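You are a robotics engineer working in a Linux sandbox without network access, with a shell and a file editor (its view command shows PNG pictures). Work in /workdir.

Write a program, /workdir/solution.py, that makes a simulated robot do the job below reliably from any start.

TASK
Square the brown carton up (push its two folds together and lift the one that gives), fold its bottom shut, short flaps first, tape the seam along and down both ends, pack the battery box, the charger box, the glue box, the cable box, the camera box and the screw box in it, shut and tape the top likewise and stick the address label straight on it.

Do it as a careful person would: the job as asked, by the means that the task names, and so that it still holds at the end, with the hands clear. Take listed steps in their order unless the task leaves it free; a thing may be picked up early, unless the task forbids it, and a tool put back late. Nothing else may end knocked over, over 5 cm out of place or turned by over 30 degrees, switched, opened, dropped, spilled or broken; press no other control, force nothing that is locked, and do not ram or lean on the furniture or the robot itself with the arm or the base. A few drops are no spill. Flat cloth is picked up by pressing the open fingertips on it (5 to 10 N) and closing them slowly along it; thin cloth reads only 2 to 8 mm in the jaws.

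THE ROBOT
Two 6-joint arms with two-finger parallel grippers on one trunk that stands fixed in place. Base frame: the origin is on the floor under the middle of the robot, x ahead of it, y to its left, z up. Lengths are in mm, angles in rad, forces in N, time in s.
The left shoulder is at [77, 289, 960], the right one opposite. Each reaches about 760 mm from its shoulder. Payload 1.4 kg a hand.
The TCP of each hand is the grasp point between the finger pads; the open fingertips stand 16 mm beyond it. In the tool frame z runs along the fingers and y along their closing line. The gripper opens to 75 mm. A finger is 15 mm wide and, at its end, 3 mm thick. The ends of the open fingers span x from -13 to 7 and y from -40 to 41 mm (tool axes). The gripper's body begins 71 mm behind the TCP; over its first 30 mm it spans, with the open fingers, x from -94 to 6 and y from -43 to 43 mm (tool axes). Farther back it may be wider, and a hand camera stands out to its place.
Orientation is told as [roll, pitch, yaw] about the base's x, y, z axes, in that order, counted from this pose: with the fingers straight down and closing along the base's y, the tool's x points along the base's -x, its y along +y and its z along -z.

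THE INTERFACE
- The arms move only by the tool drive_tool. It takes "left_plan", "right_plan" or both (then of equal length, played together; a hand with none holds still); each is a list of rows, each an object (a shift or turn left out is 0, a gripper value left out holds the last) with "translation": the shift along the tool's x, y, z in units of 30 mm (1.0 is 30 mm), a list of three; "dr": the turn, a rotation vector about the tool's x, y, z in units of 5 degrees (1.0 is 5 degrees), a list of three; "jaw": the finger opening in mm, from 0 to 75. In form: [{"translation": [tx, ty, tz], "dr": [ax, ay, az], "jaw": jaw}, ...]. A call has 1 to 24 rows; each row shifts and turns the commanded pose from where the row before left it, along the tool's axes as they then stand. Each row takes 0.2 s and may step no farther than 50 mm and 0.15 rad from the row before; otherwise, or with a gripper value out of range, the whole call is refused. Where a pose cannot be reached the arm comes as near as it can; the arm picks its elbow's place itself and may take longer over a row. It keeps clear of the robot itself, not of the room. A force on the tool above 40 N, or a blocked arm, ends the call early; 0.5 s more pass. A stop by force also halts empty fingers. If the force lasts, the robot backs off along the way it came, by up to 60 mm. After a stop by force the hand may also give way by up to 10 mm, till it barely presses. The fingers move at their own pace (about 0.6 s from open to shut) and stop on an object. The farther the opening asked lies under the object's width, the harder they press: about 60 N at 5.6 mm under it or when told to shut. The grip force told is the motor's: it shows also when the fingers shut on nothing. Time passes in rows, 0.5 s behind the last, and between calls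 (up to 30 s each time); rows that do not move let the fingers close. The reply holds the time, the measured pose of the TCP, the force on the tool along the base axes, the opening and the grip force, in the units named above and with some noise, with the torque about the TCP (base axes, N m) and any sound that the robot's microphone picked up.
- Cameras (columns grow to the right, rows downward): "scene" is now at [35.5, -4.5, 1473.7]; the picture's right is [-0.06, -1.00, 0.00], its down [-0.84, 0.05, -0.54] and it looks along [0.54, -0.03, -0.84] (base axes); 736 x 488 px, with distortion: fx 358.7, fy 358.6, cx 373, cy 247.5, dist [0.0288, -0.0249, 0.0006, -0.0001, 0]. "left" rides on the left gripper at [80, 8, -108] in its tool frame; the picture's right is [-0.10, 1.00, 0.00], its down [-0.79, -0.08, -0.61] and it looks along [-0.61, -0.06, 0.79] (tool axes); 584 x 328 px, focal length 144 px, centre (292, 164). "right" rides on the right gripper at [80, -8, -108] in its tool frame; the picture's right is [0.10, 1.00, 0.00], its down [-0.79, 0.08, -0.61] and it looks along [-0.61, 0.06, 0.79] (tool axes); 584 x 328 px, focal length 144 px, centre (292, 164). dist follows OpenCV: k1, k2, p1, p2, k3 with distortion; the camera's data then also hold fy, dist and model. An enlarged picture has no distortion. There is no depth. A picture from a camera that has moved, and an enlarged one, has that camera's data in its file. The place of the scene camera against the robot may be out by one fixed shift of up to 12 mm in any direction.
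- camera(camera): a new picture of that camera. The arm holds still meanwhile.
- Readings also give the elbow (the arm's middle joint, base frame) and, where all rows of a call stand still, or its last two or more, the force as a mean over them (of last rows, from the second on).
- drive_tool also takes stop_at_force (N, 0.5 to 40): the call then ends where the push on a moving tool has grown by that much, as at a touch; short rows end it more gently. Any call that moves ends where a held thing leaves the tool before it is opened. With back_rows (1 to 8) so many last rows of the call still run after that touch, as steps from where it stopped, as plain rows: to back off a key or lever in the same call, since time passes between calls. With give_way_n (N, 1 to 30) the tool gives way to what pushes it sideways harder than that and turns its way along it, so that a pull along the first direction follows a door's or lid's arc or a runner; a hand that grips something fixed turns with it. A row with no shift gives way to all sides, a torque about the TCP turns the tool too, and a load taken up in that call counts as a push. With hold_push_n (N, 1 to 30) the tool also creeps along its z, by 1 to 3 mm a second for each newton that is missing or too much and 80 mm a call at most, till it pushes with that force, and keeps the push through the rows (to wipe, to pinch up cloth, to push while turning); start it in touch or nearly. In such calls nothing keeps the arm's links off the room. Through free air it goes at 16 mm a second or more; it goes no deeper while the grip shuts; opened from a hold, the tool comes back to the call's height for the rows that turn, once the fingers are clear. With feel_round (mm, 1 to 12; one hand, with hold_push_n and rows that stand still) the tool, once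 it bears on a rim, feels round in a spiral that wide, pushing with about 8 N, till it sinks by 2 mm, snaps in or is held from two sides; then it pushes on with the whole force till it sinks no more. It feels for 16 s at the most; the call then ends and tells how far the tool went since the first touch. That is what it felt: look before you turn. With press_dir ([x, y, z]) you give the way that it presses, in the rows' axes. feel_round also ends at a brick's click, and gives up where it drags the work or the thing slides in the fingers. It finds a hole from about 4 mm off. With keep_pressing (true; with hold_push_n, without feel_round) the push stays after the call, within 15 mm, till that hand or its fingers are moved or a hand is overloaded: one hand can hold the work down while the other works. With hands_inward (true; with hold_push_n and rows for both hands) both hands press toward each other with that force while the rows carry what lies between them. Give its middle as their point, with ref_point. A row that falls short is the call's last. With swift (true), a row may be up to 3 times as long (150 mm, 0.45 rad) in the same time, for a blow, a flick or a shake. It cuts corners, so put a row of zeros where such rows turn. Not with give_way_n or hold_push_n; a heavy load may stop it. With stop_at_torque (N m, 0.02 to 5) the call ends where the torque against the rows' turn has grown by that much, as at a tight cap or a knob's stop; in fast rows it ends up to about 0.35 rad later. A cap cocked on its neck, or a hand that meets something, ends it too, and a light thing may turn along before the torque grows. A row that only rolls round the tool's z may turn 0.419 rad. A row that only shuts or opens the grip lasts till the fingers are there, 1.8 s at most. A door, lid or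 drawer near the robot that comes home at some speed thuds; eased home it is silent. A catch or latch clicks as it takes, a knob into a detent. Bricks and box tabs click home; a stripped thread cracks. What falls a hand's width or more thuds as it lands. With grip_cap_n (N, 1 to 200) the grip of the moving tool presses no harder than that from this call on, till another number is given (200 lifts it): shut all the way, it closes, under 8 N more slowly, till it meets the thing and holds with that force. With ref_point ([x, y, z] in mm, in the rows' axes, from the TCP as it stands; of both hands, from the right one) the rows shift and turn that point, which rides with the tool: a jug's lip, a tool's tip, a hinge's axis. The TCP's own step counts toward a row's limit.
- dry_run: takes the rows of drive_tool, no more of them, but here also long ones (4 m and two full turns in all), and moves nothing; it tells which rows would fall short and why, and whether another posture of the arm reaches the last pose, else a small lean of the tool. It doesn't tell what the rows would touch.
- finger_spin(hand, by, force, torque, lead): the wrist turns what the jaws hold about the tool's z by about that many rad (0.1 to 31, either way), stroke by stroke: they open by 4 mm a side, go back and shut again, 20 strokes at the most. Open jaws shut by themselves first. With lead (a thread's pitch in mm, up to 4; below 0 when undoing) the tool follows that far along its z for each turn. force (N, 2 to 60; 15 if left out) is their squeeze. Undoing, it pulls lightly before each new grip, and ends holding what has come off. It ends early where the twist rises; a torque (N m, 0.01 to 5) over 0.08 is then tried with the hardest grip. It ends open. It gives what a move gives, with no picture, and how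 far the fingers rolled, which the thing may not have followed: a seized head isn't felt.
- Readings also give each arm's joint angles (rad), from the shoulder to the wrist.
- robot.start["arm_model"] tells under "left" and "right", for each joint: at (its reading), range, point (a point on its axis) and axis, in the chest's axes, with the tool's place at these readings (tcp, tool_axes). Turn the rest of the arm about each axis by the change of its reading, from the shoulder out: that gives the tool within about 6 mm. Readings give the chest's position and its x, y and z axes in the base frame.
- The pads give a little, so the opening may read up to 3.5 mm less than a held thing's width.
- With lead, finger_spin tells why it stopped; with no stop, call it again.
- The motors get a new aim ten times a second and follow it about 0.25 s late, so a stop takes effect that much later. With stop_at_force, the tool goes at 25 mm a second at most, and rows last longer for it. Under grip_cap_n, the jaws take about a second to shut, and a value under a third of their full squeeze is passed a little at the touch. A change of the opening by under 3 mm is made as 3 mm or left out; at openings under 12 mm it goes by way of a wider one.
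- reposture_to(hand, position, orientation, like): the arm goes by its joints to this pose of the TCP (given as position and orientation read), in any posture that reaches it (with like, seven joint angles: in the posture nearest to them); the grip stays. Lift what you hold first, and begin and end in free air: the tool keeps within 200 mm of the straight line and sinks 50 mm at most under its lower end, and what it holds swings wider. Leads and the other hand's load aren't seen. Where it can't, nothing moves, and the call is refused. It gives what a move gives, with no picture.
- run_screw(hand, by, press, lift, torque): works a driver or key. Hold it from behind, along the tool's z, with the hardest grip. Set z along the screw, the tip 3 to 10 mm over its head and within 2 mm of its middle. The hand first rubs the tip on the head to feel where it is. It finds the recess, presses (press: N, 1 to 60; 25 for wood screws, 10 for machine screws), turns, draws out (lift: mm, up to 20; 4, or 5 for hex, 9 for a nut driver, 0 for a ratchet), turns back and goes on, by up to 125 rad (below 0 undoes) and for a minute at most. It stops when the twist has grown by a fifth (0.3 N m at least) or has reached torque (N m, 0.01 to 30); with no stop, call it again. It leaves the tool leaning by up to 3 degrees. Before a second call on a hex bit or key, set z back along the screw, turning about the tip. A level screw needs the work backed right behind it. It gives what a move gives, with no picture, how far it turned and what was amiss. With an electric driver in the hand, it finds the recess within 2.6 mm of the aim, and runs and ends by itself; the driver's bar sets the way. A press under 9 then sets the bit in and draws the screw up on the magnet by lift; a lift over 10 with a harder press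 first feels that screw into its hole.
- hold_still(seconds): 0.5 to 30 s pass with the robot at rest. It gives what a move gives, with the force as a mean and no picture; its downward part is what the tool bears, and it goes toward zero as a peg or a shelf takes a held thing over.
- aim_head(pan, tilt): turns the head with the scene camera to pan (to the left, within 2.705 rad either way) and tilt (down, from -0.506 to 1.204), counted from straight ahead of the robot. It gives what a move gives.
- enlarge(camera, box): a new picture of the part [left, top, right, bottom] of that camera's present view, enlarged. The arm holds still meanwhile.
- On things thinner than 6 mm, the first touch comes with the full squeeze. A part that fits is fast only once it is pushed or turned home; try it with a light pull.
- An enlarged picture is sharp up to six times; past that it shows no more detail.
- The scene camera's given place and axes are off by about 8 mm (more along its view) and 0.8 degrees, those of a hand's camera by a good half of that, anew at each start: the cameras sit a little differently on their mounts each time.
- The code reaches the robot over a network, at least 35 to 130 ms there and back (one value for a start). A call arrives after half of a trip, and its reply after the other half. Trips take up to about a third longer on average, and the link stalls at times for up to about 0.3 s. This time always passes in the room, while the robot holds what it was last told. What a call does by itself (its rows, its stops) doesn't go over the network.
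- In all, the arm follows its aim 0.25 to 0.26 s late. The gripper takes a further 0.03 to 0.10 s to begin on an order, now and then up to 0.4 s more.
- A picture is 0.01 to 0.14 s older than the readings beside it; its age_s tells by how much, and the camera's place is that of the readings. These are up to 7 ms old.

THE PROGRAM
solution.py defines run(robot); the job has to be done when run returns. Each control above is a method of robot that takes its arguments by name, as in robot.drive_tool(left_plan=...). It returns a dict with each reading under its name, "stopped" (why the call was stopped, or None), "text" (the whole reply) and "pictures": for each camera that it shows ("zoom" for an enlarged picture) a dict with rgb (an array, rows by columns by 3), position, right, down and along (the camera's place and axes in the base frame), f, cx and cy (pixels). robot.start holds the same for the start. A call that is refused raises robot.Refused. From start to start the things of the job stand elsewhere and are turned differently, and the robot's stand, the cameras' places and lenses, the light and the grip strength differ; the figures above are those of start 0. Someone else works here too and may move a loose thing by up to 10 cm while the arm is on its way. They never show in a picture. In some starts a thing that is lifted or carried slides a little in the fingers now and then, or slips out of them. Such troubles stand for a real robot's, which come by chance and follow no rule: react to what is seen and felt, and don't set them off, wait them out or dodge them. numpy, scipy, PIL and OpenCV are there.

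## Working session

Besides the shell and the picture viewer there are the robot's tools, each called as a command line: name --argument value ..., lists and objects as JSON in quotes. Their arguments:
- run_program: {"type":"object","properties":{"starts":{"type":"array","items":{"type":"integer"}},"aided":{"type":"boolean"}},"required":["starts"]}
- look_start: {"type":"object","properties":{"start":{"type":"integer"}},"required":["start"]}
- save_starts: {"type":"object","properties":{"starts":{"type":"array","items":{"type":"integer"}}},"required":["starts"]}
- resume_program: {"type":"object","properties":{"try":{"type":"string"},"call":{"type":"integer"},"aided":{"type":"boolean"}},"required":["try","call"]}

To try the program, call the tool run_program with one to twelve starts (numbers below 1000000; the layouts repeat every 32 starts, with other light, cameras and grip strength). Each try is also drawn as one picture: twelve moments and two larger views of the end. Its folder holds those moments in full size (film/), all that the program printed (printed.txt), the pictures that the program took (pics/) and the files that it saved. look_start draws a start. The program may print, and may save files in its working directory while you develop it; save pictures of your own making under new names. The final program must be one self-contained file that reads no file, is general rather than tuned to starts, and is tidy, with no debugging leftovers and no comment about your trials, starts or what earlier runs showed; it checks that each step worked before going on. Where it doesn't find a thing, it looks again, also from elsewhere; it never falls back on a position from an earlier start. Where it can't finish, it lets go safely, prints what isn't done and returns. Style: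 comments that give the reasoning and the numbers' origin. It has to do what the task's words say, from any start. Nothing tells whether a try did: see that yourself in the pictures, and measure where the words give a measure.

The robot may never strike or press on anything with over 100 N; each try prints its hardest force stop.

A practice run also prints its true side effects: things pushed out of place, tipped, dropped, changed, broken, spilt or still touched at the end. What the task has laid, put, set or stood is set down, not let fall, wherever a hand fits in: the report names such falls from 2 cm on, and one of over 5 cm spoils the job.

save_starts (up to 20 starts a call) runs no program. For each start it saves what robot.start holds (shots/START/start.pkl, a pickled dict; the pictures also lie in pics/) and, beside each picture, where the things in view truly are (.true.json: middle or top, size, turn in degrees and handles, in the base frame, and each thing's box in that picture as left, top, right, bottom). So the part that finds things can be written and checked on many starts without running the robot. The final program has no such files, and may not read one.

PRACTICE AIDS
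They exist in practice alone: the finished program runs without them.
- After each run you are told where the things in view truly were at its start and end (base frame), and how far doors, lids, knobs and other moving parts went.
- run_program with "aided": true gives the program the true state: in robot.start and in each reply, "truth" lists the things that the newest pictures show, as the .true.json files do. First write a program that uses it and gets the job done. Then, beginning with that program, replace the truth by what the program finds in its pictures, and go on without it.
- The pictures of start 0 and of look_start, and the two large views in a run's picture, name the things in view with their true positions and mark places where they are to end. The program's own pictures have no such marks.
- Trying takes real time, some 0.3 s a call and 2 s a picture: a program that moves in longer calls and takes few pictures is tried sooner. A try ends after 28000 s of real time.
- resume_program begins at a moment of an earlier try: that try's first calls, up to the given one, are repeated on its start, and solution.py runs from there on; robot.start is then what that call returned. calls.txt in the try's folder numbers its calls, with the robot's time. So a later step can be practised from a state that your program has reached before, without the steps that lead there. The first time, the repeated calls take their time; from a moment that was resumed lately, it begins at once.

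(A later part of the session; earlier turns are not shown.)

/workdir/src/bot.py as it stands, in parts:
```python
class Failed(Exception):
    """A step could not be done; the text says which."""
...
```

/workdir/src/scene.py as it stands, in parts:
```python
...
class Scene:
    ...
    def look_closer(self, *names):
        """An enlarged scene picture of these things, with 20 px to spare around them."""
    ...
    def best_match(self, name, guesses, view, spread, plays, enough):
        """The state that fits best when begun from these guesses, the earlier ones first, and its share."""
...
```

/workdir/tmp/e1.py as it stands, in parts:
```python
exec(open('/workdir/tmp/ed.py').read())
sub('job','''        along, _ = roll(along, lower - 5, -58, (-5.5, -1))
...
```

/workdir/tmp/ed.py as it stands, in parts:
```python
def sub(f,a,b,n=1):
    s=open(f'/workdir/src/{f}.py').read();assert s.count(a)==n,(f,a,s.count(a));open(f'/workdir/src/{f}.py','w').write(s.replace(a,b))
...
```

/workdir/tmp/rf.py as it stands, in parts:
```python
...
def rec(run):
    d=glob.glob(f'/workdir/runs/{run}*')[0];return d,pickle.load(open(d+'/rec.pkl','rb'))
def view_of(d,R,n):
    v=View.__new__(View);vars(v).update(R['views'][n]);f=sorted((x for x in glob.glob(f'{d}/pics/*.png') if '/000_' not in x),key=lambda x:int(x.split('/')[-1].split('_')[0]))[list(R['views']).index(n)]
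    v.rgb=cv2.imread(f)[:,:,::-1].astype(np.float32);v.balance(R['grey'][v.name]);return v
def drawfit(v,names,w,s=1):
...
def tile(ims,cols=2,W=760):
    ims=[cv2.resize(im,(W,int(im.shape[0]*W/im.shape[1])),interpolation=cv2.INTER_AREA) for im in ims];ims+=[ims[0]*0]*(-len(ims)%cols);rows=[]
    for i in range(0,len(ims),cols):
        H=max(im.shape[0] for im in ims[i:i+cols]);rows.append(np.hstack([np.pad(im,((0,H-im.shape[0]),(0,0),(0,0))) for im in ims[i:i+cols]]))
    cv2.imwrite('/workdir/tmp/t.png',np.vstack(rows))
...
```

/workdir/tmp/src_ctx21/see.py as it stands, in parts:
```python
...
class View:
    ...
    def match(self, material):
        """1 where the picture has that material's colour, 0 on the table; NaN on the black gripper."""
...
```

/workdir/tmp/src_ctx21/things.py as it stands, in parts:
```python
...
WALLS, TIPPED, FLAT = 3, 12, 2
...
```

```bash
cd /workdir && sed -n 43,58p src/job.py; sed -n 426,453p src/job.py; sed -n 844,895p src/job.py; grep -n "def see_carton" -A36 src/scene.py
```

```text
    def check_carton(self, *others):
        """Look at the carton with the arms out of the way; one that holds the gun is aside already."""
        self.scene.rest(*(hand for hand in HANDS if hand == "left" or hand not in self.held))
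        if not others and self.tipped in TOP and self.shut(short=True) and not self.shut(short=False):
            others = [self.supposing(self.flaps(short=False), angles) for angles in itertools.product((53, 25, 0), repeat=2)]
        self.scene.see_carton(*others)

    def confirm_carton(self):
        """Someone may have moved it while the hands were on their way."""
        before = self.carton
        if not self.scene.locate("carton", [self.scene.look_closer("carton")], (8, 8, 3), play=15) or distance(before, self.carton) > 12:
            raise Failed("the carton is not where it was")
        self.world["carton"] = before

    # ---- taking and putting

    def move_to(self, place):
        for _ in range(3):
            if distance(self.carton, place) < 14:
                return
            self.carry(lambda start: moving_way(start, place, self.tipped))
            self.expect(slice(3), place)
            self.check_carton()
        raise Failed("the carton does not go where it should")

    def tip_till(self, tipped):
        """The open tube is taken only once, straight from where it was squared up: each squeeze may shear it."""
        self.check_carton()
        for _ in range(5):
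            if self.tipped == tipped:
                return
            if self.tipped > 0:
                self.move_to(self.plan.tipping)
            elif self.carton[WALLS] < 75:
                self.square_up()
            before = self.carton
            self.carry(lambda start: tipping_way(start, self.plan.tipping, self.tipped))
            self.expect([0, 1, 2, TIPPED], (*self.plan.tipping, self.tipped + 1))
            # It may have stayed as it was, or, once one end is shut, have swung on by another quarter.
            self.check_carton(before, *[self.supposing(TIPPED, (self.tipped + 1) % 4)] * (self.tipped > 1))
        raise Failed("the carton does not tip over")

    # ---- flaps

    def steps(self):
        def closing(end):
            return [(f"fold the {end} flaps", self.fold_flaps), (f"tape the {end}", self.tape)]

        return [("look round", self.look_round), ("make room", self.make_room), ("square the carton up", self.square_up),
                ("turn its bottom up", lambda: self.tip_till(1)), *closing("bottom"), ("stand it upright", lambda: self.tip_till(3)),
                *((f"pack the {name} box", functools.partial(self.pack, name)) for name in BOXES),
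                *closing("top"), ("stick the label on", self.stick_label)]

    def back_off(self):
        """Stop pushing, then draw the hands back along their fingers and up; out of the carton straight up."""
        arms = self.arms
        arms.play(both(lambda hand: [arms.pose(hand)] * 3), push=both(lambda hand: 0 * Z))
        for hand in HANDS:
            if not self.holds(hand):
                self.forget(hand)
            p, R = arms.goal(hand)
            if hand == "left" and self.tipped == 3 and p[2] < TOP[3] + 60 and gap(np.array([(*p, 0)]), [self.scene.block_of("carton")]) < -15 \
                    and self.carton[self.flaps(short=True)].max() < 45:
                arms.line(hand, self.over_carton(), step=12)
                continue
            options = [(p - back * R[:, 2] + up * Z, R) for back, up in ((35, 35), (0, 45), (40, 0), (0, 0))]
            if self.held.get(hand, "-")[0] == "gun" and abs(R[2, 2]) < 0.5:
                # The roller comes off an end wall first.
                outward = turn(Z, self.carton[2]) @ Y
                outward *= np.sign(outward @ (arms.spot(hand) - local(self.carton, 0, 0, 0)))
                options = [(p + out * outward + up * Z, R) for out, up in ((25, 70), (0, 70), (0, 0))]
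            arms.line(hand, best_of(options, lambda pose: 1 + self.scene.room(hand, pose, []))[0], step=12)

    def attempt(self, name, step):
        """Each step begins by looking, so after a mishap it can simply be begun again."""
        for _ in range(6):
            try:
                step()
                return True
            except (Failed, self.robot.Refused) as trouble:
                print(f"{name}: {trouble}")
            try:
                self.back_off()
            except (Failed, self.robot.Refused) as trouble:
                print(f"backing off: {trouble}")
        return False


def run(robot):
    job = Job(robot)
    steps = job.steps()
    while steps and job.attempt(*steps[0]):
        del steps[0]
    tidying = [("put the tape gun back", job.return_gun)] * (job.gun_home is not None) + [("clear the hands", job.free_hands)]
    steps += [step for step in tidying if not job.attempt(*step)]
    print("Not done: " + "; ".join(name for name, _ in steps) if steps else "The parcel is packed, taped and labelled.")
249:    def see_carton(self, *others):
250-        """Look at the standing carton, which may also be in one of the other given states. Unless nearly all of an
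251-        outline fits, seek it at the middle of the brown patch too, turned either way; the best match counts."""
252-        state = self.world["carton"]
253-        # Only the uppermost flaps move, and these only till they are shut for good.
254-        uppermost = np.repeat([round(state[TIPPED]) == tipped for tipped in (1, 3)], 4)
255-        spread = (15, 15, 8, 6, *12 * (uppermost & (state[4:12] != 90)))
256-
257-        found, share = self.best_match("carton", (state, *others), self.look_closer("carton"), spread, (25, 10, 4), 0.96)
258-        if share > 0.85:
259-            self.world["carton"] = found
260-            return
261-        self.aim(*HEAD[0])
262-        card = from_above(self.overview, self.world, self.overview.likeliest("card"), TABLE + 90)
263-        brown = patches(over_table(self.world) & (card > 0.5), 130 ** 2)
264-        # Till some flaps are shut, it may have been pushed out of square as well.
265-        slants = () if np.any(state[4:12] == 90) else (60, 30, 120)
266-        kinds = [state, *others] + [np.r_[kind[:3], walls, kind[4:]] for walls in slants for kind in (state, *others)]
267-
268-        def on_patch(kind, turned):
269-            rest = np.r_[kind[2] + turned, kind[3:]]
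270-            middle = np.vstack([points for _, points in shape_of("carton", 0, 0, *rest)]).mean(0)
271-            return np.r_[brown[0].mean(0) - middle[:2], rest]
272-
273-        # From afar the carton's outline is much the same whichever side is up, so a closer look decides that.
274-        guesses = [state, *others] + [on_patch(kind, turned) for kind in kinds for turned in range(-45, 46, 15) if brown]
275-        matches = [self.best_match("carton", [guess for guess in guesses if guess[TIPPED] == tipped], self.overview,
276-                                   (50, 50, 12, 25, *spread[4:]), (60, 25, 10, 4), 0.96)[0] for tipped in dict.fromkeys(kind[TIPPED] for kind in kinds)]
277-        self.world["carton"] = matches[0]
278-        found, share = self.best_match("carton", matches, self.look_closer("carton"), spread, (25, 10, 4), 0.96)
279-        self.world["carton"] = found if share > 0.65 else state
280-        if share <= 0.65:
281-            raise Failed("the carton is not in sight as it should be")
282-
283-    def sees_inside(self, name):
284-        """Whether the left hand, over the open carton, sees that box's colour on 6 square cm of its inside."""
285-        view = self.look("left")
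```

```bash
cd /workdir && python3 -W ignore tmp/rf.py 125_start1063:359 125_start1063:361; sed -n 538,552p runs/125_start1063/log.txt | cut -c1-170;  sed -n 552,590p runs/125_start1063/log.txt | cut -c1-170 | grep -v "FIT battery 0.[0-4]"
```

```text
125_start1063:359 ['carton'] 0.67 was 0.67 [array([414.2, -21.9,   2.5,  90.5,  90. ,  90. ,  90. ,  90. ,   0. ,   0. ,   0. ,   0. ,   1. ])]
125_start1063:361 ['carton'] 0.93 was 0.93 [array([414.3, -21.8,   2.3,  90.5,  90. ,  90. ,  90. ,  90. ,   0. ,   0. ,   0. ,   0. ,   1. ])]
[419  706]  FIT carton 0.98 [419] [407.8 -22.9  -0.1  90.4  90.   90.   90.   90.    0.3   0.    1.    1.8   3. ] | true 
[419  706]  > take battery
[420  711]   m20 l:[567 235 804] lag[-1  3 -2] P[0 0 0] w75 
[421  711]   FIT battery 1.00 [421] [556.6 245.1 -34.8] | true None
[422  712]   m2 l:[574 233 778] lag[-2  2 -4] P[0 0 0] w75 
[423  713]   m1 l:[568 237 768] lag[ 3 -2  7] P[0 0 0] w75 
[424  714]   m1 l:[569 236 778] lag[ 2 -1 -3] P[0 0 0] w75 
[425  714]   m1 l:[572 235 779] lag[ 0 -1 -4] P[0 0 0] w75 
[426  716]   m4 l:[571 235 748] lag[ 1  0 -2] P[0 0 0] w75 
[427  719]   m1 l:[570 235 744] lag[2 0 2] P[0 0 0] w0 
[428  720]   m1 l:[569 235 743] lag[2 0 3] P[0 0 0] w0 
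[429  721]   m1 l:[570 235 744] lag[2 0 3] P[0 0 0] w75 
[430  722]   m4 l:[574 234 796] lag[-2  1  5] P[0 0 0] w75 
[430  722]   EXC take Failed('the fingers did not close on the battery')
[430  722]  EXC pack Failed('the fingers did not close on the battery')
[430  722]  EXC pack Failed('the fingers did not close on the battery')
[430  722] > back_off
[431  723]  m3 l:[577 233 804] lag[-3  1 -7] P[0 0 0] w75 r:[ 150 -538  979] lag[ 0 -1  2] P[0 0 0] w0 
[432  724]  m1 l:[577 233 804] lag[-3  1 -7] P[0 0 0] w75 
[433  725]  m1 r:[ 150 -538  979] lag[ 0 -1  2] P[0 0 0] w0 
[433  725] > pack battery
[434  729]  m20 l:[150 543 986] lag[ 1  0 -2] P[0 0 0] w0 
[435  729]  FIT carton 0.98 [435] [407.8 -23.   -0.1  90.4  90.   90.   90.   90.    0.4   0.    1.1   1.9   3. ] | true 
[435  729]  > park battery
[435  729]   > take battery
[436  734]    m19 l:[555 243 800] lag[1 2 2] P[0 0 0] w75 
[438  739]    m20 l:[151 542 985] lag[ 0  0 -1] P[0 0 0] w0 
[441  740]    FIT battery 0.79 [441] [522.8 151.9 -33.5] | true None
[441  740]    FIT battery 0.79 [441] [522.8 151.9 -33.5] | true None
[441  740]   > take battery
[442  746]    m21 l:[520 152 800] lag[3 0 2] P[0 0 0] w67 
[443  746]    FIT battery 1.00 [443] [525.7 151.1 -33.8] | true None
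[444  747]    m2 l:[523 150 775] lag[3 1 0] P[0 0 0] w67 
[445  748]    m1 l:[526 151 773] lag[0 0 1] P[0 0 0] w67 
[446  749]    m4 l:[525 151 746] lag[1 0 0] P[0 0 0] w67 
```

View /workdir/tmp/t.png

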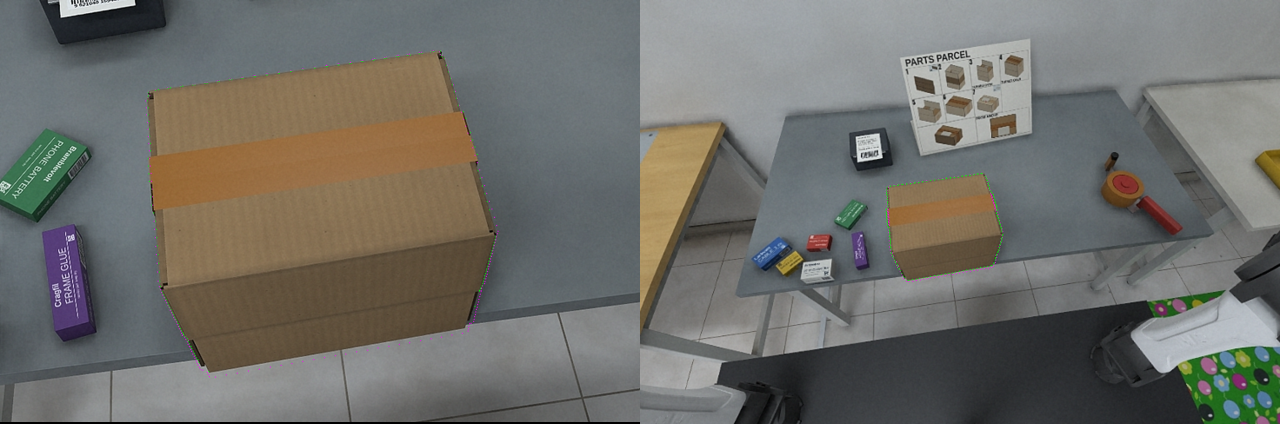

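```bash
cd /workdir && sed -n 99,185p src/see.py; cat > tmp/a.py <<'E'
exec(open('/workdir/tmp/rf.py').read().split("if __name__")[0])
d,R=rec('125_start1063'); _,w,vs,names,free,plays,share,after=[f for f in R['fits'] if f[0]==359][0]
v=view_of(d,R,359); im=drawfit(v,names,after,2); m=cv2.resize(np.dstack([np.nan_to_num(v.match('card'))*200]*3).clip(0,255).astype(np.uint8),None,fx=2,fy=2)
tile([im,m],2,760)
E
python3 -W ignore tmp/a.py
```

```text
    def match(self, material):
        """1 where the picture has that material's colour, 0 on the table; NaN on the black gripper."""
        if material not in self.matches:
            if material == "red":
                # Red and blue together are short of green: that tells the gun's hub from its orange roll.
                like = np.clip((self.tint.sum(2) - 0.07) / 0.2, 0, 1) * (self.tint[..., 0] > 0.2)
                like[(self.light < 0.27) & (self.tint[..., 0] < 0.3)] = np.nan
            elif material in TINTS:
                tint = np.float32(TINTS[material])
                like = np.clip(1 - np.linalg.norm(self.tint - tint, axis=2) / np.linalg.norm(tint), 0, 0.8) / 0.8
                like[self.light < 0.27] = np.nan
            elif material == "black":
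                like = np.clip((0.85 - self.light) / 0.5, 0, 1)
            else:
                # White is about 1.6 times as bright as what lies round it, in a shadow too.
                like = np.log(np.clip(self.light, 0.5, 2)) / math.log(1.6)
            self.matches[material] = like.astype(np.float32)
        return self.matches[material]

    def likeliest(self, material):
        """Its match, but only where no material of a truly different colour fits better."""
        if material == "white":
            return np.clip((self.light - 1.1) / 0.45, 0, 1) * (np.linalg.norm(self.tint, axis=2) < 0.2)
        off = {other: np.linalg.norm(self.tint - np.float32(tint), axis=2) for other, tint in TINTS.items()}
        return np.nan_to_num(self.match(material)) * (off[material] < np.min(list(off.values()), axis=0) + 0.04)

    def outline(self, shape, world):
        """Points on the silhouette of a shape made of convex parts: their weights on the shape's corners,
        their pixels, the outward normals and the part that each belongs to."""
        corners = self.pixels(np.vstack([points for _, points in shape]), world)
        cover, rows, first = np.zeros(self.rgb.shape[:2], np.uint8), [], 0
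        materials = [material for material, _ in shape]
        for part, (material, points) in enumerate(shape):
            # A few corners may lie beside or behind the lens.
            own = first + np.flatnonzero(np.all(np.abs(corners[first:first + len(points)]) < 5000, axis=1))
            if len(own) > 0.88 * len(points):
                hull = own[cv2.convexHull(corners[own].astype(np.float32), returnPoints=False)[:, 0]]
                cv2.fillConvexPoly(cover, np.round((corners[hull] - 0.5) * 16).astype(np.int32), 1 + materials.index(material), shift=4)
                for a, b in zip(hull, np.roll(hull, -1)):
                    step = corners[b] - corners[a]
                    count = min(int(np.linalg.norm(step) / 3), 24)
                    rows += [(a, b, (k + 0.5) / count, *unit(vec(step[1], -step[0])), part) for k in range(count)]
            first += len(points)
        rows = np.array(rows).reshape(-1, 6)
        mix = np.eye(first)[rows[:, 0].astype(int)] * (1 - rows[:, 2:3]) + np.eye(first)[rows[:, 1].astype(int)] * rows[:, 2:3]
        at, normal = self.pixels(mix @ np.vstack([points for _, points in shape]), world), rows[:, 3:5]
        part = rows[:, 5].astype(int)
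        outside = lookup(cover.astype(np.float32), (at + 2.5 * normal)[None])[0] if len(rows) else np.zeros(0)
        free = np.abs(outside - [1 + materials.index(materials[k]) for k in part]) > 0.9
        return mix[free], at[free], normal[free], part[free]

    def contrast(self, shape, part, at, normal):
        """How much more like its part's material the picture is just inside each point than just outside."""
        found = np.full(at.shape[:-1], np.nan, np.float32)
        for material in {material for material, _ in shape}:
            own = np.array([shape[k][0] == material for k in part], bool)
            if own.any():
                image, here, across = self.match(material), at[:, own], normal[own]
                found[:, own] = sum(lookup(image, here - d * across) - lookup(image, here + d * across) for d in (0.7, 1.8)) / 2
        return found

    def edges(self, shape, world, play):
        """Where the silhouette truly is: shifted as a whole by up to play mm, then point by point across.
        Gives the corner weights, normals and pixels of the points found, and how many could be expected."""
        mix, at, normal, part = self.outline(shape, world)
        if len(at) < 8:
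            return mix[:0], normal[:0], at[:0], len(at)
        p, axes = self.camera(world)
        reach_px = min(play * self.focal[0] / max((shape[0][1].mean(0) - p) @ axes[:, 2], 60), 90)
        if reach_px > 4:
            steps = np.linspace(-reach_px, reach_px, 2 * int(reach_px / 2) + 1)
            shifts, few = np.array(list(itertools.product(steps, steps))), slice(None, None, 1 + len(at) // 120)
            score = np.nan_to_num(self.contrast(shape, part[few], at[few] + shifts[:, None], normal[few])).mean(1)
            at = at + shifts[np.argmax(score * (1 - 0.15 * np.linalg.norm(shifts, axis=1) / reach_px))]
        across = np.arange(-1, 1.01, 1 / 12) * np.clip(reach_px / 2, 3, 12)
        strength = self.contrast(shape, part, at + across[:, None, None] * normal, normal)
        lit, strength = np.isfinite(strength[len(across) // 2]), np.nan_to_num(strength)
        best = strength.argmax(0)
        peak = np.maximum(strength - 0.6 * strength.max(0), 0) * (np.abs(across[:, None] - across[best]) < 2.5)
        good = (strength.max(0) > 0.3) & (best > 0) & (best < len(across) - 1)
        offset = (across @ peak)[good] / peak.sum(0)[good]
        return mix[good], normal[good], at[good] + offset[:, None] * normal[good], max(np.sum(lit | good), len(at) / 3)


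def fit(world, views, names, free, plays):
    """Adjust the free entries of world, each within about the given spreads, till the named shapes' silhouettes
    lie on the pictures' edges; once for each of the narrowing plays. Gives the share of the outline in view that
```

View /workdir/tmp/t.png

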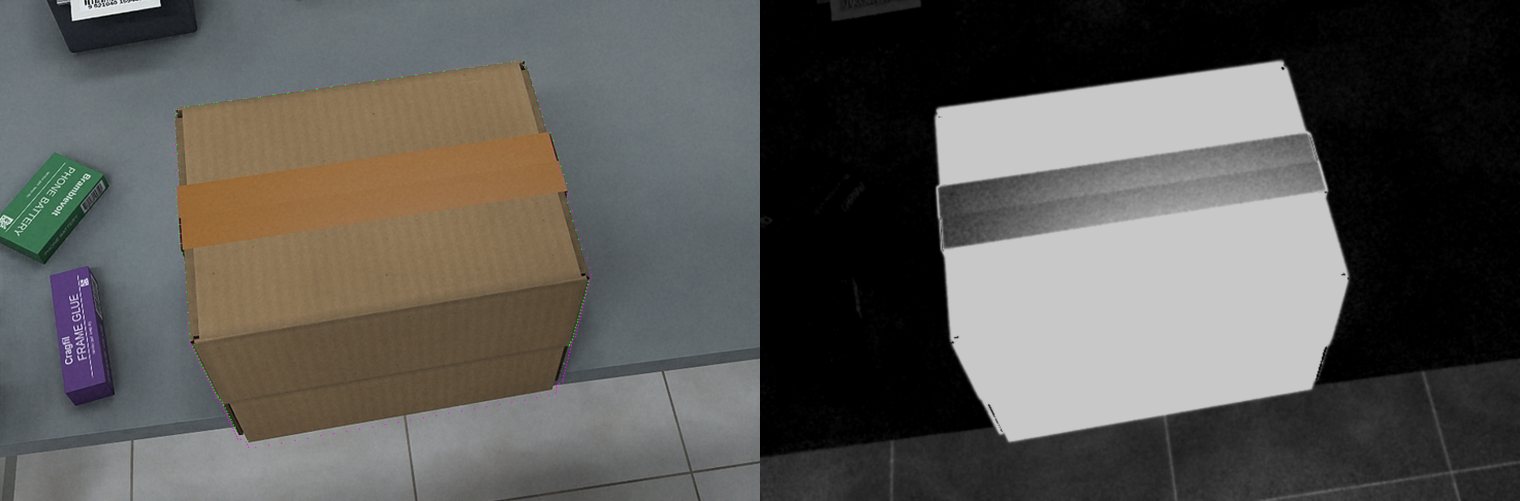

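```bash
cd /workdir && python3 - <<'E'
exec(open('tmp/ed.py').read())
sub('scene','''        matches = [self.best_match("carton", [guess for guess in guesses if guess[TIPPED] == tipped], self.overview,
                                   (50, 50, 12, 25, *spread[4:]), (60, 25, 10, 4), 0.96)[0] for tipped in dict.fromkeys(kind[TIPPED] for kind in kinds)]
        self.world["carton"] = matches[0]
        found, share = self.best_match("carton", matches, self.look_closer("carton"), spread, (25, 10, 4), 0.96)
        self.world["carton"] = found if share > 0.65 else state
        if share <= 0.65:
            raise Failed("the carton is not in sight as it should be")
''','''        matches, shares = zip(*(self.best_match("carton", [guess for guess in guesses if guess[TIPPED] == tipped], self.overview,
                                                (50, 50, 12, 25, *spread[4:]), (60, 25, 10, 4), 0.96)
                                for tipped in dict.fromkeys(kind[TIPPED] for kind in kinds)))
        self.world["carton"] = matches[0]
        found, share = self.best_match("carton", matches, self.look_closer("carton"), spread, (25, 10, 4), 0.96)
        # The close picture is sharp enough to lose the edge of a lower flap that is bent by a few degrees.
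        if share <= (0.55 if max(shares) > 0.9 else 0.65):
            self.world["carton"] = state
            raise Failed("the carton is not in sight as it should be")
        self.world["carton"] = found
''')
E
./mk.sh src/dbg.py; python3 -W ignore tmp/packstat2.py 2>&1 | tail -15; head -20 tmp/packstat2.py
```

```text
battery 41 x [-5.  2.  7.] z [-7. -6. -4. -2.  1.] []
charger 40 x [-4.  2.  6.] z [-7.  -5.1 -3.   0.   2. ] []
glue 40 x [-7.  0.  6.] z [-25.  -19.2  -6.   -3.   -1. ] [(-1, -13, '1025'), (-7, -25, '1026'), (-5, -19, '1037'), (-3, -10, '1044'), (-5, -21, '1047'), (3, -10, '1043'), (-3, -10, '1049'), (-2, -18, '1050'), (-1, -22, '1051'), (-4, -11, '1052'), (-3, -11, '1054'), (1, -12, '1056'), (-6, -22, '1058'), (1, -10, '1061')]
cable 41 x [-3.  1.  6.] z [-10.  -7.  -3.  -1.   0.] [(0, -10, '1024')]
camera 40 x [-4.  1.  5.] z [-20.   -5.1  -1.    2.    2. ] [(-1, -20, '1044')]
screw 40 x [-4.  0.  7.] z [-24.  -5.  -3.   0.   1.] [(-4, -24, '1047')]
import glob,re,numpy as np,collections
R=collections.defaultdict(list)
for d in sorted(glob.glob('/workdir/runs/11[29]*')+glob.glob('/workdir/runs/12*')):
    try: L=open(d+'/log.txt').read().split('\n')
    except: continue
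    for i,l in enumerate(L):
        m=re.search(r'===== pack the (\w+)',l)
        if m:
            seg=[]
            for x in L[i+1:]:
                if '=====' in x: break
                seg.append(x)
            for k,x in enumerate(seg):
                if re.search(r'\]  m3 l:[^r]*$',x) and k+1<len(seg) and ' m1 l' in seg[k+1]:
                    lag=np.array(re.findall(r'lag\[([^\]]*)\]',x)[0].split(),int); R[m.group(1)].append((*lag,d[-4:])); break
for n,v in R.items():
    a=np.array([x[:3] for x in v]); print(n,len(v),'x',np.percentile(a[:,0],[0,50,100]),'z',np.percentile(a[:,2],[0,10,50,90,100]),[(int(x[0]),int(x[2]),x[3]) for x in v if x[2]<-9])
```

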